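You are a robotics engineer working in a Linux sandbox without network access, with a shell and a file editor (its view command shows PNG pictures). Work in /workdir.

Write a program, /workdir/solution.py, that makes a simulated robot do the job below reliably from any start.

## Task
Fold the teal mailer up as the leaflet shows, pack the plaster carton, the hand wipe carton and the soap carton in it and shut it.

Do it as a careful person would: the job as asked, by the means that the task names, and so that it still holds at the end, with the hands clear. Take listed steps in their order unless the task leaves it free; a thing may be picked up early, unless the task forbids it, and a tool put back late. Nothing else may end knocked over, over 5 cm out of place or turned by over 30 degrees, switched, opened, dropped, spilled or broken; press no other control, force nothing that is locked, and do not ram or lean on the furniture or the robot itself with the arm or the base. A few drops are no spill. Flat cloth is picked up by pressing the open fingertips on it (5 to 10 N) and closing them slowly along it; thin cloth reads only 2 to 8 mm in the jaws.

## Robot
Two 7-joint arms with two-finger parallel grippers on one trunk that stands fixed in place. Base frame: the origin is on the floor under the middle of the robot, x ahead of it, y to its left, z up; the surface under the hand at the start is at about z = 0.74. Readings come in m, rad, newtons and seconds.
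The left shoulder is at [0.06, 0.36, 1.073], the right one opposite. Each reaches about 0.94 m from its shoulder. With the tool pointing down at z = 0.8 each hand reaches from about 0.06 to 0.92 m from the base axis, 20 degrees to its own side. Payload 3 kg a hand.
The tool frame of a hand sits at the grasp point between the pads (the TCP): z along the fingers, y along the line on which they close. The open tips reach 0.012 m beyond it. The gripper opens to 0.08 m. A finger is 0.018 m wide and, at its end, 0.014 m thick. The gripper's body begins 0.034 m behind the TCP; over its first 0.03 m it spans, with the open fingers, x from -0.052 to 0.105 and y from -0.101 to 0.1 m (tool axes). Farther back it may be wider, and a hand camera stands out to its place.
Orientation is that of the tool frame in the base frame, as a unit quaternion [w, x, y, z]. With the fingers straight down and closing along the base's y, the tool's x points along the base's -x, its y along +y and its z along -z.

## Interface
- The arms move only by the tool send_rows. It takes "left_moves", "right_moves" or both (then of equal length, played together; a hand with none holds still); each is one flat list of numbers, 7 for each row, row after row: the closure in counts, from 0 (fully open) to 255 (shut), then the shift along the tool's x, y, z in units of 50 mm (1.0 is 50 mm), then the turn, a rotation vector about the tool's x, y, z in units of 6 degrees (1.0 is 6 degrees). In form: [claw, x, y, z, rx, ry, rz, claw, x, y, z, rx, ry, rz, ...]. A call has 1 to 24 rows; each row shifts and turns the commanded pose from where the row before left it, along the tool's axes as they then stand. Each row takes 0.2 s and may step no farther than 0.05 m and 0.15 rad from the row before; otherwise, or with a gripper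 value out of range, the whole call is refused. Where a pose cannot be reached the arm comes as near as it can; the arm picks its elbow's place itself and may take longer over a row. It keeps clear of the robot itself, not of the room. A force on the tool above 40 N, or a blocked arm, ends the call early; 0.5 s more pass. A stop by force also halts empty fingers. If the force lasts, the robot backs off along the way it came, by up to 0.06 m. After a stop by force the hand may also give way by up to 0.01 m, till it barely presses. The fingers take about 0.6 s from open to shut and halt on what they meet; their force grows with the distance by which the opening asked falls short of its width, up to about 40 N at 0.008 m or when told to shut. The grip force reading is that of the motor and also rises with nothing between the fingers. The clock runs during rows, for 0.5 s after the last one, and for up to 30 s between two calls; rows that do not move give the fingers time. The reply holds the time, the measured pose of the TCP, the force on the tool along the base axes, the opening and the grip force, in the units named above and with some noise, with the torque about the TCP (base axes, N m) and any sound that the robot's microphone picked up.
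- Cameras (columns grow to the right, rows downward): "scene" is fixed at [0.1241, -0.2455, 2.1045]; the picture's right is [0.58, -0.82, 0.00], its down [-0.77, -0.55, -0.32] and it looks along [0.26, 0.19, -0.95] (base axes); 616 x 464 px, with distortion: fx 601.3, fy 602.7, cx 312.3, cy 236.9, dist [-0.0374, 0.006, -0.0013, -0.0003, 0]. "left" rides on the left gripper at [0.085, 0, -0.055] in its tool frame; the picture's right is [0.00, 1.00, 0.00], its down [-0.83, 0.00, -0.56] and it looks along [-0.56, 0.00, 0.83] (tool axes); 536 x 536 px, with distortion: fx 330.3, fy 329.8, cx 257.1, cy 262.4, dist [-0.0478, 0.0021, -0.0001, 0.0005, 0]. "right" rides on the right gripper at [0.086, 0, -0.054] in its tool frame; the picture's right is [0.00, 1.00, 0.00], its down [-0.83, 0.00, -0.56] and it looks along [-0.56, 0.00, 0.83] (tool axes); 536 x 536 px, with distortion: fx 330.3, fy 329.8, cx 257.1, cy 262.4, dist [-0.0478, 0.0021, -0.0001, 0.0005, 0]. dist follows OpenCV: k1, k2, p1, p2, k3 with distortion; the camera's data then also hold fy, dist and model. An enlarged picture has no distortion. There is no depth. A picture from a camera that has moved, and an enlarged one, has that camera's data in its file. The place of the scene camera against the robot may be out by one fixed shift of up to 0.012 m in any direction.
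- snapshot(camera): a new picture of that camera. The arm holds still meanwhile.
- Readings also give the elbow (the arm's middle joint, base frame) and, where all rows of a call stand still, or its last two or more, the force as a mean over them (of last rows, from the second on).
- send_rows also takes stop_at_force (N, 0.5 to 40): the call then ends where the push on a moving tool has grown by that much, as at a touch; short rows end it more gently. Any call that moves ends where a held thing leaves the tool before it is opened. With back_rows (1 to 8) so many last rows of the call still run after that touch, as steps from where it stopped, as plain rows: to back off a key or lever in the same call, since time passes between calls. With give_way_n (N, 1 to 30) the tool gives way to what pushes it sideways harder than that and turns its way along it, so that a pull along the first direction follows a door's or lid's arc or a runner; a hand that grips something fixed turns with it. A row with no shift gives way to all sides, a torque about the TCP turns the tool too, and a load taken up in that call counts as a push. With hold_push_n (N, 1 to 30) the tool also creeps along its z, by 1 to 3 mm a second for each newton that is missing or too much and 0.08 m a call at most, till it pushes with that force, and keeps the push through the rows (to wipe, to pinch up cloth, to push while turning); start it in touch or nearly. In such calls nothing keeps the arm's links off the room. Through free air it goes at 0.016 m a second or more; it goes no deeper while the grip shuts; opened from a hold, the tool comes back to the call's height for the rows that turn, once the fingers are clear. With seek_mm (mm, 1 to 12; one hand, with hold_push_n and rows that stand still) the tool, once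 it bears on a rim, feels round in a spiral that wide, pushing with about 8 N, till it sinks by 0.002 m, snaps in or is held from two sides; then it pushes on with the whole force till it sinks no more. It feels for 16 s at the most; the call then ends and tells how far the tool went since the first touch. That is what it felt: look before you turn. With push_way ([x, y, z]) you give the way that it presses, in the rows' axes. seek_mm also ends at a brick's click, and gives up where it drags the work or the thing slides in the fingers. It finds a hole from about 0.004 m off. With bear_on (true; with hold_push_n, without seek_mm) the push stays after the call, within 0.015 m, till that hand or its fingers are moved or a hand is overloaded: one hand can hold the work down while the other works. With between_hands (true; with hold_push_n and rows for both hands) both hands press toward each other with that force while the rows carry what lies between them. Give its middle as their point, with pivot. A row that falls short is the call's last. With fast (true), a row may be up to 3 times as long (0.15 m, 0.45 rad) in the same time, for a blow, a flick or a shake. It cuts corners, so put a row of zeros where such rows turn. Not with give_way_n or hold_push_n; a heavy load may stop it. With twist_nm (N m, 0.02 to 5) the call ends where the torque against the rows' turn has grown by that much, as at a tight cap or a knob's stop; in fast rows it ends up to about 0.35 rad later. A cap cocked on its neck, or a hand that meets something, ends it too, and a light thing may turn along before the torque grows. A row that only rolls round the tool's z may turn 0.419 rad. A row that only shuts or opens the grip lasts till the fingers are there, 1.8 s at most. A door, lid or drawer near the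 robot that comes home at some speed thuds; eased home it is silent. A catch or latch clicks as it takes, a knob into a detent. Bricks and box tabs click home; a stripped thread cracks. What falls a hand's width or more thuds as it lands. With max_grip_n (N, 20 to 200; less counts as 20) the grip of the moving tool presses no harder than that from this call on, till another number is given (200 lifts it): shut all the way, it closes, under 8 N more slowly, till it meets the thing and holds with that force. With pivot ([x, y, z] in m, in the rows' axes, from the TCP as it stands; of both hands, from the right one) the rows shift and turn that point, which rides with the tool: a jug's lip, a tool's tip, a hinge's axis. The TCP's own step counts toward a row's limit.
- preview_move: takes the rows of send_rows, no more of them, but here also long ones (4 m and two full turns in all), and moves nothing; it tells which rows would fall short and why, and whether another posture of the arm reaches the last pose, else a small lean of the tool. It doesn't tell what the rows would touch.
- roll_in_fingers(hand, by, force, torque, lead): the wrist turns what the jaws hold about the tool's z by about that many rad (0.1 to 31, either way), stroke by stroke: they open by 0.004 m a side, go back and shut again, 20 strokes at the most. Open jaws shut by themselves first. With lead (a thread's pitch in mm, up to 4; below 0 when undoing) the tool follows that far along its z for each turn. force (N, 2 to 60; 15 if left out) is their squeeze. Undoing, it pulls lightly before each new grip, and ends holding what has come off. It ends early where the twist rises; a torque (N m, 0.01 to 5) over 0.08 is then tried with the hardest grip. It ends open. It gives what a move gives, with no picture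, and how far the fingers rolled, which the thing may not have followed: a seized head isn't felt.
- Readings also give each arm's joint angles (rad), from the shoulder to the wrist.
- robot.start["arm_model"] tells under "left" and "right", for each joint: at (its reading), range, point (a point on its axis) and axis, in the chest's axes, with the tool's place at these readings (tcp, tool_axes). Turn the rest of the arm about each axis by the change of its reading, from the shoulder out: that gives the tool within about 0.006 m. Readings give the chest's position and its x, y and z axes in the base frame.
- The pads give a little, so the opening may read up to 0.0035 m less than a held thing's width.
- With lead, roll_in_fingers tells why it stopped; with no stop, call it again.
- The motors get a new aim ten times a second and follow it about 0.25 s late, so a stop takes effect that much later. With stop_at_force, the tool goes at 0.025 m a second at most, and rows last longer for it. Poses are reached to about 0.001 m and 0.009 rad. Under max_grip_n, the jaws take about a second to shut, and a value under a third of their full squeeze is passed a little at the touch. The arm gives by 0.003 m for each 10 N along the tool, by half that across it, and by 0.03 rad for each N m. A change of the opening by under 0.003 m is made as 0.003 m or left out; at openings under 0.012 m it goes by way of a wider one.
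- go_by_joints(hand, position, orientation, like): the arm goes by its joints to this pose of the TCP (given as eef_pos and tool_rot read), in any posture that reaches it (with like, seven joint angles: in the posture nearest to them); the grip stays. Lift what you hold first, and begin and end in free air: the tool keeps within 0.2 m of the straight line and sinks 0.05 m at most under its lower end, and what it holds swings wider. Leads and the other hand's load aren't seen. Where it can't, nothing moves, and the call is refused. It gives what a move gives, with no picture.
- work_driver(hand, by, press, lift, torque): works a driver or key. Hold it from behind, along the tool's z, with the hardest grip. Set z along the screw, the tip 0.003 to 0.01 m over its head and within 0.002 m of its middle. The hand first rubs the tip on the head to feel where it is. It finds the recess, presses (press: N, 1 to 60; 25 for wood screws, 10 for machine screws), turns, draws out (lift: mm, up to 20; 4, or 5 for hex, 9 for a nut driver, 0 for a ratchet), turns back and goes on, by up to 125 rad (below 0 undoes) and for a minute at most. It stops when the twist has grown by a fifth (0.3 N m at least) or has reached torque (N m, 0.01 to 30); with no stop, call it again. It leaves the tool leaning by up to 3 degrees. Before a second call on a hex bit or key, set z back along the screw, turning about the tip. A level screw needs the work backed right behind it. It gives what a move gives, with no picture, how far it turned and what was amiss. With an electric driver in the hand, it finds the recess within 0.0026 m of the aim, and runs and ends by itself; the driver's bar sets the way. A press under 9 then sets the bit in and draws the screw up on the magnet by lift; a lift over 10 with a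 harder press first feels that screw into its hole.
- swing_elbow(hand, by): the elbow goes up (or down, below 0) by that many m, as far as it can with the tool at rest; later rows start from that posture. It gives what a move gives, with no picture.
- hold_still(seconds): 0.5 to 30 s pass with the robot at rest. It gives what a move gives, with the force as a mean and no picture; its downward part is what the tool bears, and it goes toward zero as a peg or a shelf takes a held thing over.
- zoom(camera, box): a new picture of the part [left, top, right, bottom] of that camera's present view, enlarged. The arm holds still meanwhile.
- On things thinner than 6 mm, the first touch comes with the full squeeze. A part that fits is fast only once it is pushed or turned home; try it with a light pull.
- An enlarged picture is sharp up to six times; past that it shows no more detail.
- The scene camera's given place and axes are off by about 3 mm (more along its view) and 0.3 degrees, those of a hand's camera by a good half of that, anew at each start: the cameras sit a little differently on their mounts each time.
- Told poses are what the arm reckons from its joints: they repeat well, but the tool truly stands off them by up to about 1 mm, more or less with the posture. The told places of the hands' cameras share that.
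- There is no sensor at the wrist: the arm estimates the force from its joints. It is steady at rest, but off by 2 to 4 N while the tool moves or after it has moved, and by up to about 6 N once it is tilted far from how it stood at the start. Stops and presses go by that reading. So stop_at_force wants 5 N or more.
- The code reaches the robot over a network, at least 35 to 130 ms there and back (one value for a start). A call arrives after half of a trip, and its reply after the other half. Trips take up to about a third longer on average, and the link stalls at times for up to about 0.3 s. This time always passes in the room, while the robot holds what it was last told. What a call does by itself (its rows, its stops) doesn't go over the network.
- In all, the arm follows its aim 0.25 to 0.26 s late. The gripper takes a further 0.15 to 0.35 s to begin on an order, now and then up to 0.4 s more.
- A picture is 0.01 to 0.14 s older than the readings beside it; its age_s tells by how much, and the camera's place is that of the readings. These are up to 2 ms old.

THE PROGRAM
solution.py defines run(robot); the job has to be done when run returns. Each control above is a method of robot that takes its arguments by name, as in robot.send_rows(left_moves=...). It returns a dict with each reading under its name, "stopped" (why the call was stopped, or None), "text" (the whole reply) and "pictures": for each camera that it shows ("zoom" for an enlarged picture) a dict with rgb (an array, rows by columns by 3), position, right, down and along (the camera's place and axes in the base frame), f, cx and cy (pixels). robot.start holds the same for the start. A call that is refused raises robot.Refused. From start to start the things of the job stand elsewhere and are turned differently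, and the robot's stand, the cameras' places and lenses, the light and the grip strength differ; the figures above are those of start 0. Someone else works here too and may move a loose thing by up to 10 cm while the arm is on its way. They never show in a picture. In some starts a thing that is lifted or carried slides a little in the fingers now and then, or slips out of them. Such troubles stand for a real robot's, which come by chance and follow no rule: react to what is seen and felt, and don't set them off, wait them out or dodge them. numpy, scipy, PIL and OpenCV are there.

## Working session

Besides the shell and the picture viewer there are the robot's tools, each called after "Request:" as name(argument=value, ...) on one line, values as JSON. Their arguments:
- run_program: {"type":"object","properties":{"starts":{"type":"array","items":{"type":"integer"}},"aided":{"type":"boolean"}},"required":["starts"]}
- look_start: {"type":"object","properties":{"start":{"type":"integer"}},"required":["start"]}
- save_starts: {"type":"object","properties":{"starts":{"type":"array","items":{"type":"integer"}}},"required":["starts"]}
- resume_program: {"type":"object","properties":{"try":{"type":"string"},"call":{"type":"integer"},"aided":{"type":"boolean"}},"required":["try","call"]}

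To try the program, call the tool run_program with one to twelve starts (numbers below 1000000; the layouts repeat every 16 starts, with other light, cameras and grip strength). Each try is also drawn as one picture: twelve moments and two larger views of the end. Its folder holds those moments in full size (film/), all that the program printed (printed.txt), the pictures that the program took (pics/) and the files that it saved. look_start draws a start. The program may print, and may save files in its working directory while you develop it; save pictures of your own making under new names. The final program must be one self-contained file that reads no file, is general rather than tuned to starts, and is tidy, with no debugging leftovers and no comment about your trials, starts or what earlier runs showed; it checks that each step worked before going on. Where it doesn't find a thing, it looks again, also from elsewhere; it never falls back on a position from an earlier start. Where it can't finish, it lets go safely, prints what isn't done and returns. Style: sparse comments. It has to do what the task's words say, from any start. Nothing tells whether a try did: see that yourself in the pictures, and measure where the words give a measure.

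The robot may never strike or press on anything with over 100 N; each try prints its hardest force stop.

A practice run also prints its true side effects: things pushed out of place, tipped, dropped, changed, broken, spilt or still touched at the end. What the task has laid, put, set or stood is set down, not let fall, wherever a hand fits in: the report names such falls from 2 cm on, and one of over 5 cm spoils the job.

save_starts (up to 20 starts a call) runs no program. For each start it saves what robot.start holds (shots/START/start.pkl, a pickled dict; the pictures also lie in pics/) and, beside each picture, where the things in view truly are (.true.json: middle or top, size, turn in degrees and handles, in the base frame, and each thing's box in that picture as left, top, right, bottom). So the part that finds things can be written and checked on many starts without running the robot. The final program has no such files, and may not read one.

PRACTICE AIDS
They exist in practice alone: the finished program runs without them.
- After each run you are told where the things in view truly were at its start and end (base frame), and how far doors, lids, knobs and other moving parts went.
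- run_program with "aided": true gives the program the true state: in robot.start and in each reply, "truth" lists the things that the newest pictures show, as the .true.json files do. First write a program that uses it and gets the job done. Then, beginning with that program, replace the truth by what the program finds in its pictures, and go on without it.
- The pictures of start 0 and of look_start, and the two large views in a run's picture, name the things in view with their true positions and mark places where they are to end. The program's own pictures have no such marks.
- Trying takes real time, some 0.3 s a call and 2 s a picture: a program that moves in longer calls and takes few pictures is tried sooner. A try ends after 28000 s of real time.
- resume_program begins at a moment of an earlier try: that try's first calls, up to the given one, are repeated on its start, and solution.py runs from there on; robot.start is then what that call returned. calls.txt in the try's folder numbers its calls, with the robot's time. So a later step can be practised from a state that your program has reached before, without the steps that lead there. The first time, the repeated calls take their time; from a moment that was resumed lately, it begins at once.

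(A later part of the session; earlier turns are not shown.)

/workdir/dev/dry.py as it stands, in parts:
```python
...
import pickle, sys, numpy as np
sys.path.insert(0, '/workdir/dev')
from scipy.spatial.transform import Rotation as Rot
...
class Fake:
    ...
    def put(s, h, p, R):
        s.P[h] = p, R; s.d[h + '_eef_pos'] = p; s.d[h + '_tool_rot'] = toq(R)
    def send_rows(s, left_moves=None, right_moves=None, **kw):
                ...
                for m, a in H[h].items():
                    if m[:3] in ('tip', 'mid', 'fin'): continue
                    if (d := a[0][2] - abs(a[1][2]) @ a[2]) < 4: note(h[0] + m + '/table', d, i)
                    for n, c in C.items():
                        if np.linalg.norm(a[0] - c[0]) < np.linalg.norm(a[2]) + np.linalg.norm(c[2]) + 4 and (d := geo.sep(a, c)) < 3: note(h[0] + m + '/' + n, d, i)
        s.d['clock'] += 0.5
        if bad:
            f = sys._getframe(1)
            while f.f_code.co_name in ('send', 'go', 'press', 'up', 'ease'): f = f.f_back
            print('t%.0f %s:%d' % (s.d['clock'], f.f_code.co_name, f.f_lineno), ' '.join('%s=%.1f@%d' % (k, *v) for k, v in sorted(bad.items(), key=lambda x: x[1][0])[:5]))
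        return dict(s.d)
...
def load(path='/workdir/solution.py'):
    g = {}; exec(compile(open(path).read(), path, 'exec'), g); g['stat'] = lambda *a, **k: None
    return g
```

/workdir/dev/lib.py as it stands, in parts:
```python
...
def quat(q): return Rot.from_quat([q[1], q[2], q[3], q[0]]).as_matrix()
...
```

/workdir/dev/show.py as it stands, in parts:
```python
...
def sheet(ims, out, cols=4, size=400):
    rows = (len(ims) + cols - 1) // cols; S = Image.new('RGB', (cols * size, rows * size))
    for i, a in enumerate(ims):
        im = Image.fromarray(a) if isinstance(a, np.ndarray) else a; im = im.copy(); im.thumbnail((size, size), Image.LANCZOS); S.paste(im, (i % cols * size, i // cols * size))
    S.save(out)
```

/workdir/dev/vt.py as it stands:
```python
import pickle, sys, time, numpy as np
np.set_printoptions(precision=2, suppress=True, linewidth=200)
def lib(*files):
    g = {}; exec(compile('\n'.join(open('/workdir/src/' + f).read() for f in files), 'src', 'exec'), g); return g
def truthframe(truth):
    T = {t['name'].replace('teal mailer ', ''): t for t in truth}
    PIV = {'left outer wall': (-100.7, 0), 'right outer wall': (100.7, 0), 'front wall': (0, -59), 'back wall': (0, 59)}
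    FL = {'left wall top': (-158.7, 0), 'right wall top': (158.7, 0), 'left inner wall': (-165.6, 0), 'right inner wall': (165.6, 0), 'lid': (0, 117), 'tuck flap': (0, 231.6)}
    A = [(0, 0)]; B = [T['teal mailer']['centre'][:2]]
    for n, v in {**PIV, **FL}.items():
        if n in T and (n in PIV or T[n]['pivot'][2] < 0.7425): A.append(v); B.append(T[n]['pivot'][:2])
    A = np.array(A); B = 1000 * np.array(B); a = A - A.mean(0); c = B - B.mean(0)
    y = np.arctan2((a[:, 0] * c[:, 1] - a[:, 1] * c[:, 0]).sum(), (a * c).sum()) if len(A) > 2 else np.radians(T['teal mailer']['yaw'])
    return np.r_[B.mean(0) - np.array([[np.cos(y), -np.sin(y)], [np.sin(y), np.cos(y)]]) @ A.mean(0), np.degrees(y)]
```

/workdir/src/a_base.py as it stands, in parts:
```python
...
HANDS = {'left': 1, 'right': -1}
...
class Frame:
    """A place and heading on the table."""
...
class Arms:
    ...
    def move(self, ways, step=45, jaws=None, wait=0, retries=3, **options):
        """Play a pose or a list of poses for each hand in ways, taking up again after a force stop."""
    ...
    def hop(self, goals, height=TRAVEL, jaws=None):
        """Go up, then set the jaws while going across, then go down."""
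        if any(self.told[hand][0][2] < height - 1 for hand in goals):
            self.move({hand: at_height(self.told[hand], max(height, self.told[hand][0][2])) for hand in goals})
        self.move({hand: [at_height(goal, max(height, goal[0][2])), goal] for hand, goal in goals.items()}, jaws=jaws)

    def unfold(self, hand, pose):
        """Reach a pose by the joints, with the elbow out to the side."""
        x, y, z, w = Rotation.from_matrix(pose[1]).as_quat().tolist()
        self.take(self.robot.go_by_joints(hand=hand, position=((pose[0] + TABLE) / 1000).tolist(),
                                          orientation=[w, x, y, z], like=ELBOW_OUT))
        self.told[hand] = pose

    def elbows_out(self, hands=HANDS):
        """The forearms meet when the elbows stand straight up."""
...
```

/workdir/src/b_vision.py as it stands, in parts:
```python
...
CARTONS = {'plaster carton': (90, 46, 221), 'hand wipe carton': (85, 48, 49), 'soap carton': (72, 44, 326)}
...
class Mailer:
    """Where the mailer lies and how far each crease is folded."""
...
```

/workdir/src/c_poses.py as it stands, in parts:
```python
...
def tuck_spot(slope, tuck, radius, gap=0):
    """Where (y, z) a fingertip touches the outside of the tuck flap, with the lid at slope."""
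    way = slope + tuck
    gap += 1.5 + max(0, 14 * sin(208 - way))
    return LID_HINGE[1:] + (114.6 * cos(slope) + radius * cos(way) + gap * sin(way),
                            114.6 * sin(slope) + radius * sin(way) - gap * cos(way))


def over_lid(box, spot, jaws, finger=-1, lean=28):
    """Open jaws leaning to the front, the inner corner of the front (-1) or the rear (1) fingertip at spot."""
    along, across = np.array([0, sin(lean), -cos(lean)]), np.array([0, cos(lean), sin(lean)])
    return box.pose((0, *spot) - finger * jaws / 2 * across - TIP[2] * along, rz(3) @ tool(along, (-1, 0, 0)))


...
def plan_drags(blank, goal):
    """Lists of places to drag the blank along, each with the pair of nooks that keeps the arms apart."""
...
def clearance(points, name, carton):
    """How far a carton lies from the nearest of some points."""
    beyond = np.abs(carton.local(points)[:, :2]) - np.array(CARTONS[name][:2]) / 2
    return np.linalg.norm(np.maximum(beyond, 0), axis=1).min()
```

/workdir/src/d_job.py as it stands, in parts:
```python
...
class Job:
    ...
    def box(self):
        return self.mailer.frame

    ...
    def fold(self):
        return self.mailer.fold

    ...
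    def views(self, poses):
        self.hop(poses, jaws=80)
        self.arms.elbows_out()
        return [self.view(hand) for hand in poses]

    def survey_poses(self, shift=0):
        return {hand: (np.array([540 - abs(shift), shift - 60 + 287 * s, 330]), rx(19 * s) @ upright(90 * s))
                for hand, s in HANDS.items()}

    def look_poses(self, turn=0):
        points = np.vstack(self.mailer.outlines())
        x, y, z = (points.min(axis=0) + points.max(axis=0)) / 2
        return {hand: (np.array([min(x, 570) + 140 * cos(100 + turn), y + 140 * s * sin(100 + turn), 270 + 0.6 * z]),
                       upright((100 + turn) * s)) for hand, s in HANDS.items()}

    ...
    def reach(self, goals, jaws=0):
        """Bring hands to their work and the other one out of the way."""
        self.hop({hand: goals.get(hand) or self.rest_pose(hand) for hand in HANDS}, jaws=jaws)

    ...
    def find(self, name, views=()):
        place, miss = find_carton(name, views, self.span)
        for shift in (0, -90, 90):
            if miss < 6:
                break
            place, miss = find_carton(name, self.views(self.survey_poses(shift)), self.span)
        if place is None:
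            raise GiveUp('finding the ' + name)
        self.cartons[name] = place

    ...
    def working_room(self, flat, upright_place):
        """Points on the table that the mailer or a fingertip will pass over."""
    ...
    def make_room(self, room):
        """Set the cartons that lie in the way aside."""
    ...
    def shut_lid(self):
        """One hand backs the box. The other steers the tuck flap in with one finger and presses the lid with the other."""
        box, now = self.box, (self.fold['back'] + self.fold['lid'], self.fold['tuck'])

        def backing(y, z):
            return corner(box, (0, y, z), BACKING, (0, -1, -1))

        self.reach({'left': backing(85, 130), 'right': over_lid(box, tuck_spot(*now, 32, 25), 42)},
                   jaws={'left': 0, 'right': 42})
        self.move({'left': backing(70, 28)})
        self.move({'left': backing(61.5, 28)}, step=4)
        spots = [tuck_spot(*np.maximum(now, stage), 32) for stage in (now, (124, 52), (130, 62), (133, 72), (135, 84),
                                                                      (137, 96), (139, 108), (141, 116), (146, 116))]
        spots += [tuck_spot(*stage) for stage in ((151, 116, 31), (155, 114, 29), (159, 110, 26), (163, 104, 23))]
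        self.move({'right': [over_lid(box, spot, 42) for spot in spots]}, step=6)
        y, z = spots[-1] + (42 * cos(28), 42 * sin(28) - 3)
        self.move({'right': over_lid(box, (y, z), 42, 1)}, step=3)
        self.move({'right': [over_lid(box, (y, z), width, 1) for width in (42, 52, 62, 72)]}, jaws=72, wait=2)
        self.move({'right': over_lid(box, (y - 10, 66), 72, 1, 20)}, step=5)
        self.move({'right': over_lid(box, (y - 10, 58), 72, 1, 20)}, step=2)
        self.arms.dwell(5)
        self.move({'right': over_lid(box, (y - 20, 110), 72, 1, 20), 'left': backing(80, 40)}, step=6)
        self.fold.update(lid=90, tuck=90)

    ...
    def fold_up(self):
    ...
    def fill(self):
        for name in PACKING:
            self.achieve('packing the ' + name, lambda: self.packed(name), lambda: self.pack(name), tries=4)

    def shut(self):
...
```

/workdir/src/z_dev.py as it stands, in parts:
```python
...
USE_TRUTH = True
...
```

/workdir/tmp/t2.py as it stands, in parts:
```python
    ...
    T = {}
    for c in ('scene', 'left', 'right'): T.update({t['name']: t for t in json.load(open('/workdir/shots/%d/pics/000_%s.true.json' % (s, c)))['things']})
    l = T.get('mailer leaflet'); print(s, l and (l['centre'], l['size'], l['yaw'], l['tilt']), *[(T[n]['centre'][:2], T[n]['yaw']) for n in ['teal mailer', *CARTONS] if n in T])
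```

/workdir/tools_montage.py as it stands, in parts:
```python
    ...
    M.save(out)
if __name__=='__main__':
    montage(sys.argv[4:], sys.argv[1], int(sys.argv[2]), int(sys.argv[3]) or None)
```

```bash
                        lambda: self.fold_wing(side), 'lid', 'tuck')
        place = Frame(510, -30, -20)
        self.achieve('turning the box', lambda: self.lies_at(place, 30), lambda: self.carry(place, 0.35), ('lid', 'tuck'))
        self.folded('tipping the lid forward', 'lid', 15, self.tip_lid, 'tuck')
        self.folded('shutting the lid', 'lid', 84, self.shut_lid, 'tuck')


EAR_FOLDED = 78
E
cat > src/z_dev.py <<'E'
import pickle, time
np.set_printoptions(precision=1, suppress=True, linewidth=220)
TN = {'front wall': 'front', 'back wall': 'back', 'lid': 'lid', 'tuck flap': 'tuck'}
for _s, _n in ((1, 'right'), (-1, 'left')):
    for _a, _b in (('front ear', 'front ear'), ('back ear', 'back ear'), ('lid wing', 'wing'), ('outer wall', 'outer'), ('wall top', 'top'), ('inner wall', 'inner')): TN[_n + ' ' + _a] = (_b, _s)
def short(n): return n[0].upper() if isinstance(n, str) else 'lr'[n[1] > 0] + ''.join(w[0] for w in n[0].split())
def true_state(truth, old):
    T = {t['name'].replace('teal mailer ', ''): t for t in truth}
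    if 'teal mailer' not in T: return None
    PIV = {'left outer wall': (-100.7, 0), 'right outer wall': (100.7, 0), 'front wall': (0, -59), 'back wall': (0, 59)}
    FL = {'left wall top': (-158.7, 0), 'right wall top': (158.7, 0), 'left inner wall': (-165.6, 0), 'right inner wall': (165.6, 0), 'lid': (0, 117), 'tuck flap': (0, 231.6)}
    A = [(0, 0)]; B = [T['teal mailer']['centre'][:2]]
    for n, v in {**PIV, **FL}.items():
        if n in T and (n in PIV or T[n]['pivot'][2] < 0.7425): A.append(v); B.append(T[n]['pivot'][:2])
    A = np.array(A); B = 1000 * np.array(B); a = A - A.mean(0); c = B - B.mean(0)
    y = np.degrees(np.arctan2((a[:, 0] * c[:, 1] - a[:, 1] * c[:, 0]).sum(), (a * c).sum())) if len(A) > 2 else T['teal mailer']['yaw']
    m = Mailer(Frame(*(B.mean(0) - rz(y)[:2, :2] @ A.mean(0)), y), {**old.fold, **{TN[n]: t['now'] for n, t in T.items() if n in TN}})
    m.tilt = T['teal mailer']['tilt']; m.seen = [TN[n] for n in T if n in TN]; return m
class Spy:
    """Logs pictures, truth and moves."""
    def __init__(s, robot): s.r = robot; s.start = robot.start; s.shots = []; s.log = open('moves.txt', 'w'); s.job = None; s.n = 0; s.old = {}; s.clock = 0
    def __getattr__(s, k):
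        def f(**kw):
            r = getattr(s.r, k)(**kw); s.n += 1; s.clock = r.get('clock', s.clock)
            if k == 'snapshot':
                p = dict(r['pictures'][kw['camera']]); s.shots.append(dict(n=s.n, cam=kw['camera'], pic=p, truth=r.get('truth') or [])); return r
            import sys; fr = sys._getframe(1)
            while fr.f_code.co_name in ('send', 'move', 'hop', 'dwell', 'pinch', 'press', 'reach'): fr = fr.f_back
            o = '%d t%.0f %s:%d' % (s.n, s.clock, fr.f_code.co_name, fr.f_lineno); B = s.job.box
            for h in HANDS:
                if h + '_moves' in kw or k != 'send_rows' or r[h + '_eef_pos'][2] < 0.9:
                    p = 1000 * np.array(r[h + '_eef_pos']) - TABLE
                    o += ' %s%s e%.1f F%s o%.0f' % (h[0], B.local(p).round().astype(int), np.linalg.norm(p - s.job.arms.told[h][0]), (np.array(r[h + '_contact_force']) @ B.axes).round().astype(int), 1000 * r[h + '_opening'])
            m = true_state(r.get('truth') or [], s.job.mailer)
            if m:
                new = {n: m.fold[n] for n in m.seen if abs(m.fold[n] - s.old.get(n, 0)) >= 1.5}; s.old.update(new)
                o += ' ' + ' '.join('%s=%.0f' % (short(n), v) for n, v in new.items()) + ' M%s %.0f t%d' % (B.local(m.frame.origin)[:2].round().astype(int), wrap(m.frame.yaw - B.yaw), m.tilt)
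            for ln in r['text'].split('\n'):
                if ln.strip() and not ln.startswith(('clock', 'left_', 'right_', 'chest', 'left joints', 'right joints', 'stopped', 'stops so far')): o += ' | ' + ln[:140]
            if r['stopped']: o += ' STOP ' + r['stopped'][:90]
            print(o, file=s.log, flush=True); return r
        return f
USE_TRUTH = True
def run(robot):
    spy = Spy(robot); job = spy.job = Job(spy); looks = []; out = open('looks.txt', 'w'); G = globals(); real = G.get('locate')
    def loc(mailer, views, creases):
        shots = spy.shots[-len(views):]; t = true_state(sum((s['truth'] for s in shots), []), mailer); t0 = time.time()
        m = real(mailer, views, creases) if real else None
        looks.append(dict(shots=[s['n'] for s in shots], prior=(*mailer.frame.origin[:2], mailer.frame.yaw, dict(mailer.fold)), creases=creases, mounts=job.mounts, true=t and (*t.frame.origin[:2], t.frame.yaw, t.fold, t.seen, t.tilt)))
        b = t if USE_TRUTH else m or mailer
        o = 'look@%d t%.0f (%.0f %.0f %.1f) ' % (spy.n, spy.clock, *b.frame.origin[:2], b.frame.yaw) + ' '.join('%s=%.0f' % (short(n), b.fold[n]) for n in b.fold if n in creases or abs(b.fold[n] - mailer.fold[n]) > 3)
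        if m and t: o += ' ERR %s %.1f ' % (t.frame.local(m.frame.origin)[:2], wrap(m.frame.yaw - t.frame.yaw)) + ' '.join('%s%+.0f' % (short(n), m.fold[n] - t.fold[n]) for n in t.seen if abs(m.fold[n] - t.fold[n]) > 3)
        print(o + ('' if m or not real else ' LOST'), file=out, flush=True)
        return Mailer(t.frame, t.fold) if USE_TRUTH else m
    G['locate'] = loc
    try:
        if robot.start['clock'] > 1:
            st = pickle.loads(RESUME); job.mounts, job.span = st['mounts'], st['span']; job.cartons = {n: Frame(*v) for n, v in st['cartons'].items()}; job.mailer = Mailer(Frame(*st['prior'][:3]), st['prior'][3]); job.look(*st['creases'])
        else: job.get_bearings()
        job.fold_up(); job.fill(); job.shut(); print('DONE')
    except (GiveUp, Snag) as e: print('GAVE UP', repr(e)); job.arms.let_go()
    finally:
        for l in looks: l.update(span=job.span, cartons={n: (*f.origin[:2], f.yaw) for n, f in job.cartons.items()})
        pickle.dump(dict(shots=spy.shots, looks=looks), open('log.pkl', 'wb'))
E
src/mk.sh a_base.py b_vision.py c_poses.py d_job.py z_dev.py; python3 -m pyflakes solution.py 2>&1 | head; sed -n 1,60p runs/045_start13/printed.txt | cut -c1-170 | tail -32
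```

```text
python3.13: No module named pyflakes
load l[-13. 291.  13.] e5.6 F[ 1. 14.  2.] o0 r[ 13. 178.  18.] e8.6 F[-4. -9. 17.] o0  M[ 1. -1.  2.] -0 t0
30 l[-13. 285.  36.] e6.2 F[-2. 15.  2.] o0 r[ 13. 177.  18.] e8.9 F[ -3. -11.  17.] o0 T=26 M[ 2. -1.  2.] 1 t0
off l[-13. 295.  16.] e1.4 F[-1. -1.  2.] o0 r[ 14. 178.  18.] e8.7 F[-3. -9. 17.] o0 T=10 M[ 3. -1.  2.] 1 t0
load l[-13. 291.  14.] e4.4 F[ 1. 10.  1.] o0 r[ 14. 178.  18.] e8.7 F[-2. -9. 17.] o0 T=10 M[ 3. -1.  2.] 1 t0
scoop l[-12. 264.  44.] e2.5 F[1. 6. 1.] o0 r[ 14. 178.  18.] e8.7 F[-2. -9. 16.] o0 T=63 M[ 4. -1.  2.] 1 t0
120 l[-12. 226.  45.] e1.5 F[2. 6. 1.] o0 r[ 14. 178.  18.] e6.8 F[-1. -9. 13.] o0 T=119 M[ 4. -1.  2.] 1 t0
off l[-13. 289.  53.] e0.8 F[0. 1. 2.] o0 r[ 14. 178.  18.] e6.8 F[-0. -6. 12.] o0 T=59 M[ 4. -1.  2.] 1 t0
grip l[ 30. 247.  35.] e1.0 F[0. 1. 0.] o2 r[-14. -86.  17.] e5.4 F[-4. -1. 14.] o0 T=65 M[ 0. -0.  2.] -0 t0
60 l[ 29.  75. 287.] e1.2 F[-1. -1. -2.] o2 r[-13. -86.  18.] e5.6 F[-3.  1. 15.] o0 F=54 B=6 Lid=4 T=45 M[  1. -25.  50.] -0 t55
back l[ 31. 230. 113.] e1.4 F[2. 1. 3.] o2 r[-13. -86.  17.] e5.4 F[-3. -1. 14.] o0 F=14 B=1 Lid=2 T=59 lo=2 ro=2 M[ 1. -1. 15.] -0 t13
let go l[ 30. 247. 184.] e0.9 F[ 0. -1.  0.] o50 r[-13. -86.  17.] e5.4 F[-2. -0. 12.] o0 F=13 Lid=0 T=59 lo=2 ro=2 M[ 1. -1. 15.] -0 t13
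free l[ 30. 247. 184.] e1.1 F[-0. -1.  0.] o50 r[ -15. -134.   76.] e1.5 F[-1. -0. -1.] o0 F=18 T=59 lo=1 ro=1 M[-0. -5.  2.] -0 t0
138 l[10. 10. 18.] e6.9 F[-2.  3. 16.] o0 r[ 35. -42.  42.] e2.5 F[ 2. -3.  2.] o0 F=134 M[ 0. -0.  1.] 0 t0
off l[10.  9. 18.] e6.9 F[-1.  2. 14.] o0 r[  33. -119.   53.] e1.4 F[-0.  0. -2.] o0 F=68 M[ 0. -0.  1.] 0 t0
STOPPED t=91 row 6 (right hand): the force on the tool passed its limit at 40 N (t
  NOTE right hand out of reach, approached as far as the arm can: row 4 (row 4: the arm would meet the other arm; short by 0.031 m and 0.0 rad)
STOPPED t=96 row 4 (right hand): the force on the tool passed its limit at 40 N (t
  NOTE right hand out of reach, approached as far as the arm can: row 3 (row 3: the arm would meet the other arm; short by 0.03 m and 0.0 rad)
STOPPED t=101 row 3 (right hand): the force on the tool passed its limit at 40 N (t
  NOTE right hand out of reach, approached as far as the arm can: row 2 (row 2: the arm would meet the other arm; short by 0.005 m and 0.0 rad)
grip l[ 51. 250.  37.] e4.6 F[ 1. -1.  3.] o2 r[-54. -35.  55.] e58.4 F[-0.  0. -1.] o0 F=67 T=65 M[1. 1. 2.] 0 t0
85 l[ 52.  69. 211.] e5.6 F[-1.  6.  4.] o2 r[-54. -36.  54.] e57.6 F[-0. -3. -1.] o0 F=67 B=23 Lid=14 T=51 M[  0. -83.  21.] -1 t19
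back l[ 51. 185. 161.] e2.7 F[ 1. -1.  1.] o2 r[-54. -35.  55.] e58.5 F[-0.  0. -1.] o0 F=66 B=8 Lid=2 T=58 M[  3. -26.  21.] 1 t19
let go l[ 51. 190. 234.] e2.3 F[0. 1. 1.] o50 r[-54. -34.  55.] e58.4 F[-0.  0. -2.] o0 F=66 B=4 M[  3. -21.   6.] 0 t4
behind l[ 48. 198.  52.] e4.0 F[1. 1. 1.] o0 r[-54. -34.  55.] e58.5 F[ 0.  1. -1.] o0 F=66 B=4 T=56 M[-12. -72.   6.] -4 t4
up l[49. 86. 50.] e4.1 F[ 1. -1.  1.] o0 r[-54. -34.  55.] e58.4 F[ 0.  1. -1.] o0 F=66 B=5 T=52 M[ -39. -177.    6.] -10 t5
110 l[49. 64. 49.] e3.8 F[2. 3. 3.] o0 r[-54. -34.  55.] e58.4 F[ 0.  1. -1.] o0 F=66 B=5 T=48 M[ -40. -201.    6.] -9 t5
125 l[49. 53. 44.] e3.9 F[2. 2. 4.] o0 r[-54. -34.  55.] e58.4 F[ 0.  1. -1.] o0 F=66 B=5 T=41 M[ -40. -216.    6.] -10 t5
138 l[49. 46. 38.] e4.1 F[1. 2. 3.] o0 r[-54. -34.  55.] e58.4 F[ 0.  1. -1.] o0 B=5 T=32 M[ -42. -228.    6.] -10 t5
off l[ 49. 238.  52.] e4.2 F[ 1. -1.  0.] o0 r[-54. -34.  55.] e58.3 F[ 0.  0. -1.] o0 B=5 T=45 M[ -42. -228.    6.] -9 t5
grip l[ 13. 472. 252.] e2.1 F[1. 0. 0.] o0 r[ 26. -74. 102.] e61.7 F[ 1. -0. -2.] o0 F=66 B=5 rfe=1 M[-0.  0.  6.] 0 t5
moved l[-166.  124.  252.] e2.1 F[-0.  1.  1.] o0 r[ 23. -77.  98.] e58.1 F[ 2.  1. -3.] o0 B=5 T=45 M[250. -98.   6.] 64 t5
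```

```bash
cd /workdir && cat > dev/dry2.py <<'E'
"""Dry run of the job with expected folds in place of looks."""
import sys, json; sys.path.insert(0, '/workdir/dev')
from vt import *
import dry, geo, lib as L0
G = lib('a_base.py', 'b_vision.py', 'c_poses.py', 'd_job.py'); globals().update(G)
KEY = {'front': 'F', 'back': 'B', 'lid': 'Lid', 'tuck': 'T'}
for s, e in ((1, 'r'), (-1, 'l')): KEY.update({('front ear', s): e + 'fe', ('back ear', s): e + 'be', ('wing', s): e + 'w', ('outer', s): e + 'o', ('top', s): e + 't', ('inner', s): e + 'i'})
class R(dry.Fake):
    def send_rows(s, **kw):
        j = s.job; s.F = L0.Frame(j.box.origin / 1000, j.box.yaw); s.card = {KEY[k]: v for k, v in j.fold.items()}
        r = super().send_rows(**kw); r['text'] = 'heard: click'
        for h in HANDS:
            if s.width and r[h + '_opening'] < 0.001 and h + '_moves' in kw: r[h + '_opening'] = s.width / 1000
        return r
    def go_by_joints(s, hand, position, orientation, like): s.put(hand, np.array(position), L0.quat(orientation)); return dict(s.d)
    def swing_elbow(s, **k): return dict(s.d)
def go(n, mute):
    T = {}
    for c in ('scene', 'left', 'right'): T.update({t['name']: t for t in json.load(open('/workdir/shots/%d/pics/000_%s.true.json' % (n, c)))['things']})
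    fr = lambda t: Frame(1000 * t['centre'][0], 1000 * t['centre'][1], t['yaw'])
    r = R(n); r.mute = mute; r.width = 0; j = r.job = Job(r); j.mailer = Mailer(fr(T['teal mailer'])); j.cartons = {k: fr(T[k]) for k in CARTONS}
    right = [-580, -530, -530, -530, -580, -430, -480, -480, -530, -360, -430, -360, -380, -530, -480, -480][n]; j.span = right, right + 800
    j.view = lambda h: None; j.arms.elbows_out = lambda: None
    def look(*c): r.width = 0; j.views(j.look_poses())
    j.look = look; j.find = lambda *a: None; j.find_packed = lambda *a: None
    def fc(name, views, span, bottom=0): r.width = CARTONS[name][1]; return (j.cartons[name], 0.5 if not bottom else 9)
    G['find_carton'] = fc
    for h, p in j.survey_poses().items(): j.arms.unfold(h, p)
    return j, r
if __name__ == '__main__':
    if sys.argv[1] == 'park':
        for n in range(16):
            j, r = go(n, True); old = dict(j.cartons); m = np.clip(np.mean(j.span), -110, 0); flat, facing = Frame(510, m - 50, -20), Frame(530, m, -90)
            room = j.working_room(flat, facing); j.make_room(room)
            print(n, [(p, round(pl[-1].yaw)) for p, pl in plan_drags(j.box, flat)], *['%s%s%.0f' % (k[0], '' if old[k] is v else v.origin[:2].astype(int), clearance(room, k, v)) for k, v in j.cartons.items()])
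    else:
        j, r = go(int(sys.argv[1]), False); j.fold_up(); j.fill(); j.shut(); print(r.d['clock'])
E
sed -i "s/while f.f_code.co_name in ('send', 'go', 'press', 'up', 'ease')/while f.f_code.co_name in ('send', 'go', 'press', 'up', 'ease', 'move', 'hop', 'reach', 'send_rows', 'views', 'pinch')/" dev/dry.py
python3 dev/dry2.py park; python3 dev/dry2.py 13 | cut -c1-170
```

```text
0 [(-1, -4), (1, -20)] p40 h71 s[690 188]39
1 [(-1, -4), (1, -20)] p53 h[ 590 -413]38 s49
2 [(-1, -4), (1, -20)] p38 h[ 610 -413]39 s62
3 [(1, -20)] p[ 430 -458]45 h21 s[610 208]41
4 [(1, -20)] p[ 430 -523]45 h30 s[690 188]39
5 [(1, -20)] p[ 610 -388]78 h[ 470 -373]39 s[430 308]39
6 [(-1, -4), (1, -20)] p36 h[ 530 -423]39 s63
7 [(1, -20)] p44 h[ 630 -378]37 s[630 243]46
8 [(-1, -4), (1, -20)] p25 h[ 510 -458]44 s20
9 [(-1, 318), (1, 340)] p15 h[ 590 -303]38 s25
10 [(1, -20)] p[ 690 -313]35 h[ 450 -373]39 s70
11 [(1, -20)] p[ 590 -303]35 h[ 430 -318]16 s20
12 [(1, -20)] p[ 470 -338]35 h[ 670 -293]40 s36
13 [(1, -20)] p[ 430 -458]45 h[ 590 -413]38 s48
14 [(1, -20)] p[ 690 -363]35 h[ 510 -423]39 s66
15 [(-1, -4), (1, -20)] p[ 430 -423]40 h[ 590 -393]39 s32
t58 raise_tuck:884 Lbox/Rbox=5.9@7
t60 raise_tuck:885 Lbox/Rbox=5.9@0
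t67 overfold:850 Lbox/Rbox=-0.0@8 Lpalm/Rbox=4.5@8
t69 overfold:854 Lbox/Rbox=5.9@0
t117 hoist:911 rpalm/lfe=1.1@2
t138 fold_back:947 rpalm/lfe=1.1@2
t139 fold_back:948 lbox/T=0.6@1
t143 fold_back:949 lbody/T=-39.7@8 lwrist/T=-26.7@12 lcam/Lid=-26.3@17 lbody/Lid=-25.1@9 lpalm/Lid=-24.5@8
t146 fold_back:950 lcam/Lid=-41.6@7
t149 fold_back:952 lcam/Lid=-41.4@1 lbody/T=-39.2@8 lwrist/T=-27.2@6 lbody/Lid=-23.2@8 lpalm/Lid=-22.8@8
t163 carry:976 lbody/Lid=-35.8@16 lpalm/Lid=-34.4@16 lcam/lw2=-32.9@12 lcam/lw=-28.2@13 lcam/Lid=-15.0@14
t187 fold_ears:989 rcam/F=2.4@19
t214 fold_ears:989 lcam/F=2.4@19
t264 roll_side:1042 rpalm/ri=-1.7@6
t265 roll_side:1043 rpalm/ri=-6.8@2
t267 roll_side:1044 rpalm/ri=-13.9@3 rbody/ri=0.1@1
t269 roll_side:1047 rpalm/ri=-19.5@3 rbody/ri=-6.4@3 rpalm/rbe2=1.9@3
t270 roll_side:1048 rpalm/ri=-21.9@5 rbody/ri=-9.4@5 rpalm/rbe2=0.8@5 rpalm/rfe2=2.4@5 rbox/rbe=2.5@5
t315 roll_side:1042 lpalm/li=-1.7@6
t316 roll_side:1043 lpalm/li=-6.8@2
t318 roll_side:1044 lpalm/li=-13.9@3 lbody/li=0.1@3
t319 roll_side:1047 lpalm/li=-19.5@3 lbody/li=-6.4@3
t321 roll_side:1048 lpalm/li=-21.9@5 lbody/li=-9.4@5
t343 pack:1076 rpalm/lt=1.9@2
t345 pack:1077 rpalm/lt=1.9@0
t412 fold_wing:1102 rpalm/rw2=-19.3@15 rbody/rw2=-14.7@17 rpalm/rw=-3.7@17
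t414 fold_wing:1104 rbody/rw2=-21.7@2 rpalm/rw=-10.7@2 rpalm/rw2=-7.3@0 rbox/rw=1.3@2
t415 fold_wing:1106 rbody/rw2=-18.7@0 rpalm/rw2=-9.3@1 rpalm/rw=-7.7@0
t418 fold_wing:1107 rpalm/rw2=-16.7@0 rbody/rw2=-2.7@0
t444 fold_wing:1102 lpalm/lw2=-19.3@15 lbody/lw2=-14.7@17 lpalm/lw=-3.7@17
t445 fold_wing:1104 lbody/lw2=-21.7@2 lpalm/lw=-10.7@2 lpalm/lw2=-7.3@0 lbox/lw=1.3@2
t447 fold_wing:1106 lbody/lw2=-18.7@0 lpalm/lw2=-9.3@1 lpalm/lw=-7.7@0
t449 fold_wing:1107 lpalm/lw2=-16.7@0 lbody/lw2=-2.7@0
t481 tip_lid:1115 lcam/T=-37.2@9 lcam/Lid=-19.2@12 lpalm/T=-17.1@4 lbody/T=-13.6@6 lbox/T=0.4@0
t482 tip_lid:1116 lcam/T=-40.0@3 lcam/Lid=-18.1@1 lbody/T=-12.4@5 lbody/rw2=2.6@1
t489 shut_lid:1126 Lbox/Rpalm=-10.4@12 Lbox/Rbody=1.3@12
t497 shut_lid:1133 rpalm/T=-20.1@23 rbody/T=-6.4@23
t499 shut_lid:1133 rbody/T=-36.4@8 rpalm/T=-29.9@1 rpalm/Lid=-4.0@8
t500 shut_lid:1135 rbody/T=-39.0@0 rpalm/T=-9.2@0 rpalm/Lid=-6.7@0
t501 shut_lid:1136 rbody/T=-39.0@0 rpalm/T=-9.2@2 rpalm/Lid=-6.7@0
t503 shut_lid:1137 rbody/T=-30.5@0 rpalm/Lid=-3.8@0 rpalm/T=-3.5@0 rbody/Lid=-1.7@1
t504 shut_lid:1138 rbody/T=-23.1@0 rbody/Lid=2.6@0
t506 shut_lid:1140 rbody/T=-32.0@5 rpalm/T=-19.8@8 rpalm/Lid=-0.5@5 rbody/Lid=0.9@3
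511.099999999985
```

```bash
cd /workdir && python3 - <<'E'
s = open('src/d_job.py').read()
s = s.replace("""        self.reach({'left': backing(85, 130), 'right': over_lid(box, tuck_spot(*now, 32, 25), 42)},
                   jaws={'left': 0, 'right': 42})
        self.move({'left': backing(70, 28)})
        self.move({'left': backing(61.5, 28)}, step=4)
""", """        self.reach({'left': backing(85, 130)})
        self.move({'left': backing(70, 28)})
        self.move({'left': backing(61.5, 28)}, step=4)
        self.arms.elbows_out()
        self.hop({'right': over_lid(box, tuck_spot(*now, 32, 25), 42)}, jaws=42)
""")
open('src/d_job.py', 'w').write(s)
E
src/mk.sh a_base.py b_vision.py c_poses.py d_job.py z_dev.py
```

```text
(no output)
```

Request:
run_program(starts=[13,0,5], aided=true)

```text
start 13: the program ran to its end; ended at 526 s after 309 calls; force stops 1, the hardest at 51 N; side effects: none; picture: runs/071_start13/film.png
truly, at the start (base frame, m): teal mailer middle [0.502, -0.188, 0.741], turned -4.0 degrees; plaster carton middle [0.44, -0.409, 0.748], turned 51.0 degrees; teal mailer inside top [0.502, -0.184, 0.743], turned -4.0 degrees; hand wipe carton middle [0.551, -0.38, 0.748], turned -34.0 degrees; soap carton middle [0.475, 0.255, 0.748], turned -96.0 degrees; teal mailer front wall middle [0.496, -0.276, 0.741], turned to 0.0 degrees (shut 90.0, open 0.0); teal mailer tuck flap middle [0.519, 0.068, 0.741], turned to -0.0 degrees (shut 90.0, open 0.0); teal mailer left front ear middle [0.373, -0.267, 0.741], turned to -0.0 degrees (shut 90.0, open 0.0); teal mailer lid middle [0.513, -0.014, 0.741], turned to -0.0 degrees (shut 90.0, open 0.0); teal mailer left lid wing middle [0.403, -0.006, 0.741], turned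 to 0.0 degrees (shut 90.0, open 0.0); teal mailer right front ear middle [0.619, -0.283, 0.741], turned to -0.0 degrees (shut 90.0, open 0.0); teal mailer back wall middle [0.508, -0.1, 0.741], turned to -0.0 degrees (shut 90.0, open 0.0); teal mailer right lid wing middle [0.624, -0.02, 0.741], turned to 0.0 degrees (shut 90.0, open 0.0); teal mailer left back ear middle [0.384, -0.094, 0.741], turned to 0.0 degrees (shut 90.0, open 0.0); teal mailer left outer wall middle [0.372, -0.18, 0.741], turned to -0.0 degrees (shut 90.0, open 0.0); teal mailer left wall top middle [0.34, -0.178, 0.741], turned to -0.0 degrees (shut 90.0, open 0.0)
truly, at the end (base frame, m): teal mailer middle [0.496, 0.017, 0.741], turned -100.0 degrees; plaster carton middle [0.44, -0.409, 0.748], turned 51.0 degrees; teal mailer inside top [0.5, 0.016, 0.743], turned -100.0 degrees; hand wipe carton middle [0.551, -0.38, 0.748], turned -34.0 degrees; soap carton middle [0.588, 0.292, 0.748], turned 0.0 degrees; teal mailer tuck flap middle [0.632, -0.008, 0.916], turned to 41.7 degrees (shut 90.0, open 0.0); teal mailer right lid wing middle [0.583, -0.112, 0.845], turned to -0.9 degrees (shut 90.0, open 0.0); teal mailer right inner wall middle [0.476, -0.09, 0.801], turned to 66.8 degrees (shut 90.0, open 0.0); teal mailer lid middle [0.602, -0.003, 0.844], turned to -19.5 degrees (shut 90.0, open 0.0); teal mailer left lid wing middle [0.62, 0.106, 0.847], turned to 10.5 degrees (shut 90.0, open 0.0); teal mailer right wall top middle [0.471, -0.117, 0.79], turned to 46.1 degrees (shut 90.0, open 0.0); teal mailer right front ear middle [0.442, -0.074, 0.772], turned to 85.7 degrees (shut 90.0, open 0.0); teal mailer right back ear middle [0.519, -0.088, 0.775], turned to 87.0 degrees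 (shut 90.0, open 0.0); teal mailer left front ear middle [0.478, 0.122, 0.772], turned to 84.4 degrees (shut 90.0, open 0.0); teal mailer right outer wall middle [0.474, -0.1, 0.764], turned to 51.3 degrees (shut 90.0, open 0.0); teal mailer front wall middle [0.434, 0.028, 0.77], turned to 82.9 degrees (shut 90.0, open 0.0)
truly, parts that move: teal mailer front wall turns from 90 (shut) to 0 (open) degrees: 0 at the start, 0 to 142 on the way, 82.9 at the end; teal mailer tuck flap turns from 90 (shut) to 0 (open) degrees: -0 at the start, -0 to 119 on the way, 41.7 at the end; teal mailer left front ear turns from 90 (shut) to 0 (open) degrees: -0 at the start, -15.1 to 149 on the way, 84.4 at the end; teal mailer lid turns from 90 (shut) to 0 (open) degrees: -0 at the start, -51 to 5.7 on the way, -19.5 at the end; teal mailer left lid wing turns from 90 (shut) to 0 (open) degrees: 0 at the start, 0 to 10.5 on the way, 10.5 at the end; teal mailer right front ear turns from 90 (shut) to 0 (open) degrees: -0 at the start, -15.1 to 149.9 on the way, 85.7 at the end; teal mailer back wall turns from 90 (shut) to 0 (open) degrees: -0 at the start, -0.3 to 134.6 on the way, 73.9 at the end; teal mailer right lid wing turns from 90 (shut) to 0 (open) degrees: 0 at the start, -0.9 to 0.1 on the way, -0.9 at the end
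setting the soap carton aside: stopped in row 4 (left hand): the force on the tool changed by as much as was asked; the commanded pose now lies on the row's line, as far along as the tool got
locking the right side wall: stopped in row 3 (right hand): the force on the tool passed its limit at 51 N (the readings are from after the stop); the commanded pose is now the measured one
GAVE UP GiveUp('locking the right side wall')

start 0: the program ran to its end; ended at 663 s after 371 calls; force stops 14, the hardest at 45 N; side effects: none; picture: runs/071_start0/film.png
truly, at the start (base frame, m): teal mailer middle [0.519, -0.082, 0.741], turned 75.0 degrees; plaster carton middle [0.383, -0.421, 0.748], turned 111.0 degrees; teal mailer inside top [0.515, -0.081, 0.743], turned 75.0 degrees; hand wipe carton middle [0.496, -0.496, 0.748], turned 161.0 degrees; soap carton middle [0.415, 0.149, 0.748], turned 72.0 degrees; teal mailer left inner wall middle [0.467, -0.269, 0.741], turned to 0.0 degrees (shut 90.0, open 0.0); teal mailer left wall top middle [0.476, -0.238, 0.741], turned to 0.0 degrees (shut 90.0, open 0.0); teal mailer right lid wing middle [0.379, 0.072, 0.741], turned to 0.0 degrees (shut 90.0, open 0.0); teal mailer right back ear middle [0.469, 0.06, 0.741], turned to 0.0 degrees (shut 90.0, open 0.0); teal mailer left outer wall middle [0.484, -0.207, 0.741], turned to -0.0 degrees (shut 90.0, open 0.0); teal mailer lid middle [0.351, -0.035, 0.741], turned to -0.0 degrees (shut 90.0, open 0.0); teal mailer back wall middle [0.434, -0.058, 0.741], turned to -0.0 degrees (shut 90.0, open 0.0); teal mailer left front ear middle [0.57, -0.224, 0.741], turned to -0.0 degrees (shut 90.0, open 0.0); teal mailer left back ear middle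 [0.403, -0.178, 0.741], turned to 0.0 degrees (shut 90.0, open 0.0); teal mailer right outer wall middle [0.554, 0.043, 0.741], turned to -0.0 degrees (shut 90.0, open 0.0); teal mailer tuck flap middle [0.271, -0.013, 0.741], turned to -0.0 degrees (shut 90.0, open 0.0)
truly, at the end (base frame, m): teal mailer middle [0.323, -0.095, 0.741], turned -64.0 degrees; plaster carton middle [0.383, -0.421, 0.748], turned 111.0 degrees; teal mailer inside top [0.327, -0.093, 0.743], turned -64.0 degrees; hand wipe carton middle [0.496, -0.496, 0.748], turned 161.0 degrees; soap carton middle [0.688, 0.191, 0.748], turned 0.0 degrees; teal mailer left lid wing middle [0.394, 0.062, 0.827], turned to 0.4 degrees (shut 90.0, open 0.0); teal mailer tuck flap middle [0.479, -0.02, 0.883], turned to 69.8 degrees (shut 90.0, open 0.0); teal mailer right inner wall middle [0.379, -0.21, 0.795], turned to 70.1 degrees (shut 90.0, open 0.0); teal mailer left back ear middle [0.322, 0.017, 0.778], turned to 82.0 degrees (shut 90.0, open 0.0); teal mailer right front ear middle [0.334, -0.201, 0.772], turned to 83.6 degrees (shut 90.0, open 0.0); teal mailer front wall middle [0.267, -0.122, 0.77], turned to 82.4 degrees (shut 90.0, open 0.0); teal mailer left front ear middle [0.247, -0.021, 0.772], turned to 85.6 degrees (shut 90.0, open 0.0); teal mailer lid middle [0.442, -0.038, 0.826], turned to -30.9 degrees (shut 90.0, open 0.0); teal mailer right wall top middle [0.389, -0.231, 0.776], turned to 43.7 degrees (shut 90.0, open 0.0); teal mailer right back ear middle [0.411, -0.166, 0.777], turned to 79.2 degrees (shut 90.0, open 0.0); teal mailer left wall top middle [0.253, 0.051, 0.742], turned to 0.0 degrees (shut 90.0, open 0.0)
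truly, parts that move: teal mailer left inner wall turns from 90 (shut) to 0 (open) degrees: 0 at the start, -0.1 to 0.9 on the way, 0.9 at the end; teal mailer left wall top turns from 90 (shut) to 0 (open) degrees: 0 at the start, -0.5 to 0.7 on the way, 0 at the end; teal mailer right lid wing turns from 90 (shut) to 0 (open) degrees: 0 at the start, -2.6 to 1.4 on the way, -1.5 at the end; teal mailer right back ear turns from 90 (shut) to 0 (open) degrees: 0 at the start, -0.3 to 142.2 on the way, 79.2 at the end; teal mailer left outer wall turns from 90 (shut) to 0 (open) degrees: -0 at the start, -0.2 to 1 on the way, 1 at the end; teal mailer lid turns from 90 (shut) to 0 (open) degrees: -0 at the start, -73.7 to 5.7 on the way, -30.9 at the end; teal mailer back wall turns from 90 (shut) to 0 (open) degrees: -0 at the start, -0.6 to 133 on the way, 64.9 at the end; teal mailer left front ear turns from 90 (shut) to 0 (open) degrees: -0 at the start, -13.1 to 150.8 on the way, 85.6 at the end
laying the blank ready: stopped in row 5 (right hand): the force on the tool passed its limit at 40 N (the readings are from after the stop); the commanded pose is now the measured one
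laying the blank ready: stopped in row 3 (left hand): the force on the tool passed its limit at 40 N (the readings are from after the stop); the commanded pose is now the measured one
laying the blank ready: the left hand fell short
laying the blank ready: the left hand fell short
laying the blank ready: the left hand fell short
creasing the front wall: the left hand fell short
locking the right side wall: stopped in row 3 (right hand): the force on the tool passed its limit at 42 N (the readings are from after the stop); the commanded pose is now the measured one
GAVE UP GiveUp('locking the right side wall')

start 5: the program ran to its end; ended at 525 s after 313 calls; force stops 5, the hardest at 44 N; side effects: none; picture: runs/071_start5/film.png
truly, at the start (base frame, m): teal mailer middle [0.537, 0.024, 0.741], turned -98.0 degrees; plaster carton middle [0.382, -0.226, 0.748], turned -114.0 degrees; teal mailer inside top [0.541, 0.023, 0.743], turned -98.0 degrees; hand wipe carton middle [0.523, -0.311, 0.748], turned -146.0 degrees; soap carton middle [0.386, 0.25, 0.748], turned -46.0 degrees; teal mailer left front ear middle [0.469, 0.159, 0.741], turned to -0.0 degrees (shut 90.0, open 0.0); teal mailer left wall top middle [0.56, 0.185, 0.741], turned to 0.0 degrees (shut 90.0, open 0.0); teal mailer left inner wall middle [0.564, 0.216, 0.741], turned to 0.0 degrees (shut 90.0, open 0.0); teal mailer left outer wall middle [0.555, 0.153, 0.741], turned to -0.0 degrees (shut 90.0, open 0.0); teal mailer right inner wall middle [0.509, -0.168, 0.741], turned to 0.0 degrees (shut 90.0, open 0.0); teal mailer right wall top middle [0.514, -0.137, 0.741], turned to 0.0 degrees (shut 90.0, open 0.0); teal mailer right back ear middle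 [0.605, -0.111, 0.741], turned to 0.0 degrees (shut 90.0, open 0.0); teal mailer front wall middle [0.45, 0.036, 0.741], turned to 0.0 degrees (shut 90.0, open 0.0); teal mailer left back ear middle [0.64, 0.134, 0.741], turned to 0.0 degrees (shut 90.0, open 0.0); teal mailer right outer wall middle [0.518, -0.105, 0.741], turned to -0.0 degrees (shut 90.0, open 0.0); teal mailer right lid wing middle [0.695, -0.111, 0.741], turned to 0.0 degrees (shut 90.0, open 0.0)
truly, at the end (base frame, m): teal mailer middle [0.303, -0.178, 0.741], turned -41.0 degrees; plaster carton middle [0.609, -0.386, 0.748], turned -180.0 degrees; teal mailer inside top [0.306, -0.175, 0.743], turned -41.0 degrees; hand wipe carton middle [0.47, -0.371, 0.748], turned -180.0 degrees; soap carton middle [0.43, 0.309, 0.748], turned 0.0 degrees; teal mailer left lid wing middle [0.301, -0.011, 0.837], turned to 0.4 degrees (shut 90.0, open 0.0); teal mailer tuck flap middle [0.401, -0.065, 0.903], turned to 67.3 degrees (shut 90.0, open 0.0); teal mailer left back ear middle [0.259, -0.074, 0.778], turned to 80.1 degrees (shut 90.0, open 0.0); teal mailer lid middle [0.385, -0.084, 0.836], turned to -11.9 degrees (shut 90.0, open 0.0); teal mailer front wall middle [0.262, -0.225, 0.77], turned to 82.5 degrees (shut 90.0, open 0.0); teal mailer left front ear middle [0.204, -0.14, 0.772], turned to 85.7 degrees (shut 90.0, open 0.0); teal mailer right inner wall middle [0.393, -0.256, 0.805], turned to 68.6 degrees (shut 90.0, open 0.0); teal mailer right front ear middle [0.354, -0.271, 0.772], turned to 85.0 degrees (shut 90.0, open 0.0); teal mailer left wall top middle [0.181, -0.071, 0.742], turned to -0.2 degrees (shut 90.0, open 0.0); teal mailer left inner wall middle [0.157,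 -0.05, 0.742], turned to 0.1 degrees (shut 90.0, open 0.0); teal mailer left outer wall middle [0.205, -0.093, 0.742], turned to 0.1 degrees (shut 90.0, open 0.0)
truly, parts that move: teal mailer left front ear turns from 90 (shut) to 0 (open) degrees: -0 at the start, -18.2 to 150.9 on the way, 85.7 at the end; teal mailer left wall top turns from 90 (shut) to 0 (open) degrees: 0 at the start, -0.2 to 0.7 on the way, -0.2 at the end; teal mailer left inner wall turns from 90 (shut) to 0 (open) degrees: 0 at the start, -0.1 to 0.2 on the way, 0.1 at the end; teal mailer left outer wall turns from 90 (shut) to 0 (open) degrees: -0 at the start, -0 to 1.4 on the way, 0.1 at the end; teal mailer right inner wall turns from 90 (shut) to 0 (open) degrees: 0 at the start, 0 to 119.1 on the way, 68.6 at the end; teal mailer right wall top turns from 90 (shut) to 0 (open) degrees: 0 at the start, 0 to 76.4 on the way, 33.8 at the end; teal mailer right back ear turns from 90 (shut) to 0 (open) degrees: 0 at the start, -0.2 to 142.8 on the way, 65.7 at the end; teal mailer front wall turns from 90 (shut) to 0 (open) degrees: 0 at the start, -0.1 to 142.9 on the way, 82.5 at the end
locking the right side wall: the right hand fell short
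locking the right side wall: stopped in row 5 (right hand): the force on the tool passed its limit at 41 N (the readings are from after the stop); the commanded pose is now the measured one
GAVE UP GiveUp('locking the right side wall')
```

```bash
cd /workdir; for d in runs/071*; do echo $d; cat $d/looks.txt; done
```

```text
runs/071_start0
look@29 t46 (519 -82 74.6) 
look@48 t79 (535 -190 23.8) 
look@51 t81 (535 -190 23.8) 
look@71 t120 (502 -160 1.7) 
look@76 t127 (502 -160 1.6) 
look@81 t135 (502 -160 1.6) 
look@86 t142 (502 -160 1.6) 
look@97 t164 (505 -164 -20.4) 
look@115 t194 (508 -166 -19.7) T=58
look@127 t215 (450 -178 -31.7) F=25 T=53
look@131 t218 (450 -178 -31.7) F=25 T=53
look@147 t250 (451 -178 -31.7) F=83
look@161 t273 (451 -178 -31.7) B=31 L=1 T=45
look@177 t307 (451 -183 -31.5) B=72 L=-23 T=36
look@188 t328 (528 -113 -90.3) 
look@205 t368 (527 -114 -90.5) rfe=84 rbe=79
look@223 t409 (525 -115 -90.7) lfe=87 lbe=83
look@238 t436 (523 -115 -91.0) ro=36 rt=7
look@289 t532 (454 -231 -63.2) B=67 L=-38 T=36 ro=49 rt=41 ri=70
look@292 t535 (457 -229 -63.5) B=67 L=-38 T=36 ro=49 rt=41 ri=70
look@340 t617 (420 -122 -68.0) B=66 L=-37 T=89 ro=49 rt=44 ri=70
look@343 t620 (420 -122 -67.6) B=66 L=-37 T=89 ro=49 rt=44 ri=70
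look@368 t660 (323 -95 -64.1) B=65 L=-31 T=70 ro=32 rt=44 ri=70
look@371 t662 (323 -95 -64.2) B=65 L=-31 T=70 ro=32 rt=44 ri=70
runs/071_start13
look@41 t54 (502 -188 -3.7) 
look@50 t69 (506 -90 -17.9) 
look@69 t99 (508 -92 -17.4) T=59
look@84 t127 (507 -97 -17.8) F=16 T=59
look@97 t152 (507 -97 -17.8) F=83
look@111 t176 (508 -96 -17.6) B=31 L=1 T=45
look@124 t205 (508 -96 -17.9) B=73 L=-23 T=35
look@135 t224 (529 -31 -89.8) 
look@152 t262 (529 -31 -90.0) rfe=86 rbe=80
look@170 t303 (528 -31 -90.0) lfe=86 lbe=82 lw=10
look@185 t327 (528 -30 -90.0) ro=38
look@235 t415 (464 -130 -62.1) B=67 L=-24 T=36 ro=49 rt=43 ri=69
look@239 t418 (470 -127 -62.1) B=67 L=-24 T=36 ro=49 rt=43 ri=69
look@287 t494 (534 -15 -100.0) B=67 L=-18 T=46 rbe=74 ro=49 rt=45 ri=70
look@290 t496 (534 -15 -99.8) B=67 L=-18 T=46 ro=39 rt=45 ri=70
look@306 t524 (495 17 -100.0) B=67 L=-20 T=42 rbe=87 ro=51 rt=46 ri=67
look@309 t526 (496 17 -100.8) B=67 L=-20 T=42 ro=51 rt=46 ri=67
runs/071_start5
look@56 t73 (537 24 -98.2) 
look@69 t96 (512 -66 -15.0) 
look@78 t109 (512 -72 -18.0) 
look@98 t139 (514 -74 -17.6) T=58
look@112 t163 (512 -79 -17.8) F=17 T=58
look@126 t190 (513 -78 -17.6) F=84 rfe=-6 lfe=-6
look@140 t213 (513 -78 -17.6) B=31 L=1 T=44
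look@153 t242 (514 -78 -17.9) B=73 L=-22 T=35
look@164 t260 (530 -30 -90.0) 
look@184 t304 (531 -29 -89.8) rfe=85 rbe=82 rw=28
look@202 t345 (531 -30 -90.2) lfe=87 lbe=81
look@217 t369 (532 -30 -90.0) ro=37 rt=7
look@268 t457 (472 -151 -59.5) B=66 L=-38 T=86 rw=11 ro=49 rt=41 ri=69
look@272 t460 (472 -151 -59.4) B=66 L=-38 T=86 ro=49 rt=41 ri=69
look@287 t488 (375 -156 -48.8) B=67 L=-31 T=68 rw=28 ro=49 rt=41 ri=69
look@290 t490 (375 -156 -48.9) B=67 L=-31 T=68 ro=49 rt=41 ri=69
look@309 t522 (303 -178 -41.1) B=67 L=-12 T=67 rbe=66 rw=56 ro=45 rt=34 ri=69
look@313 t524 (303 -178 -40.8) B=67 L=-12 T=67 ro=45 rt=34 ri=69
```

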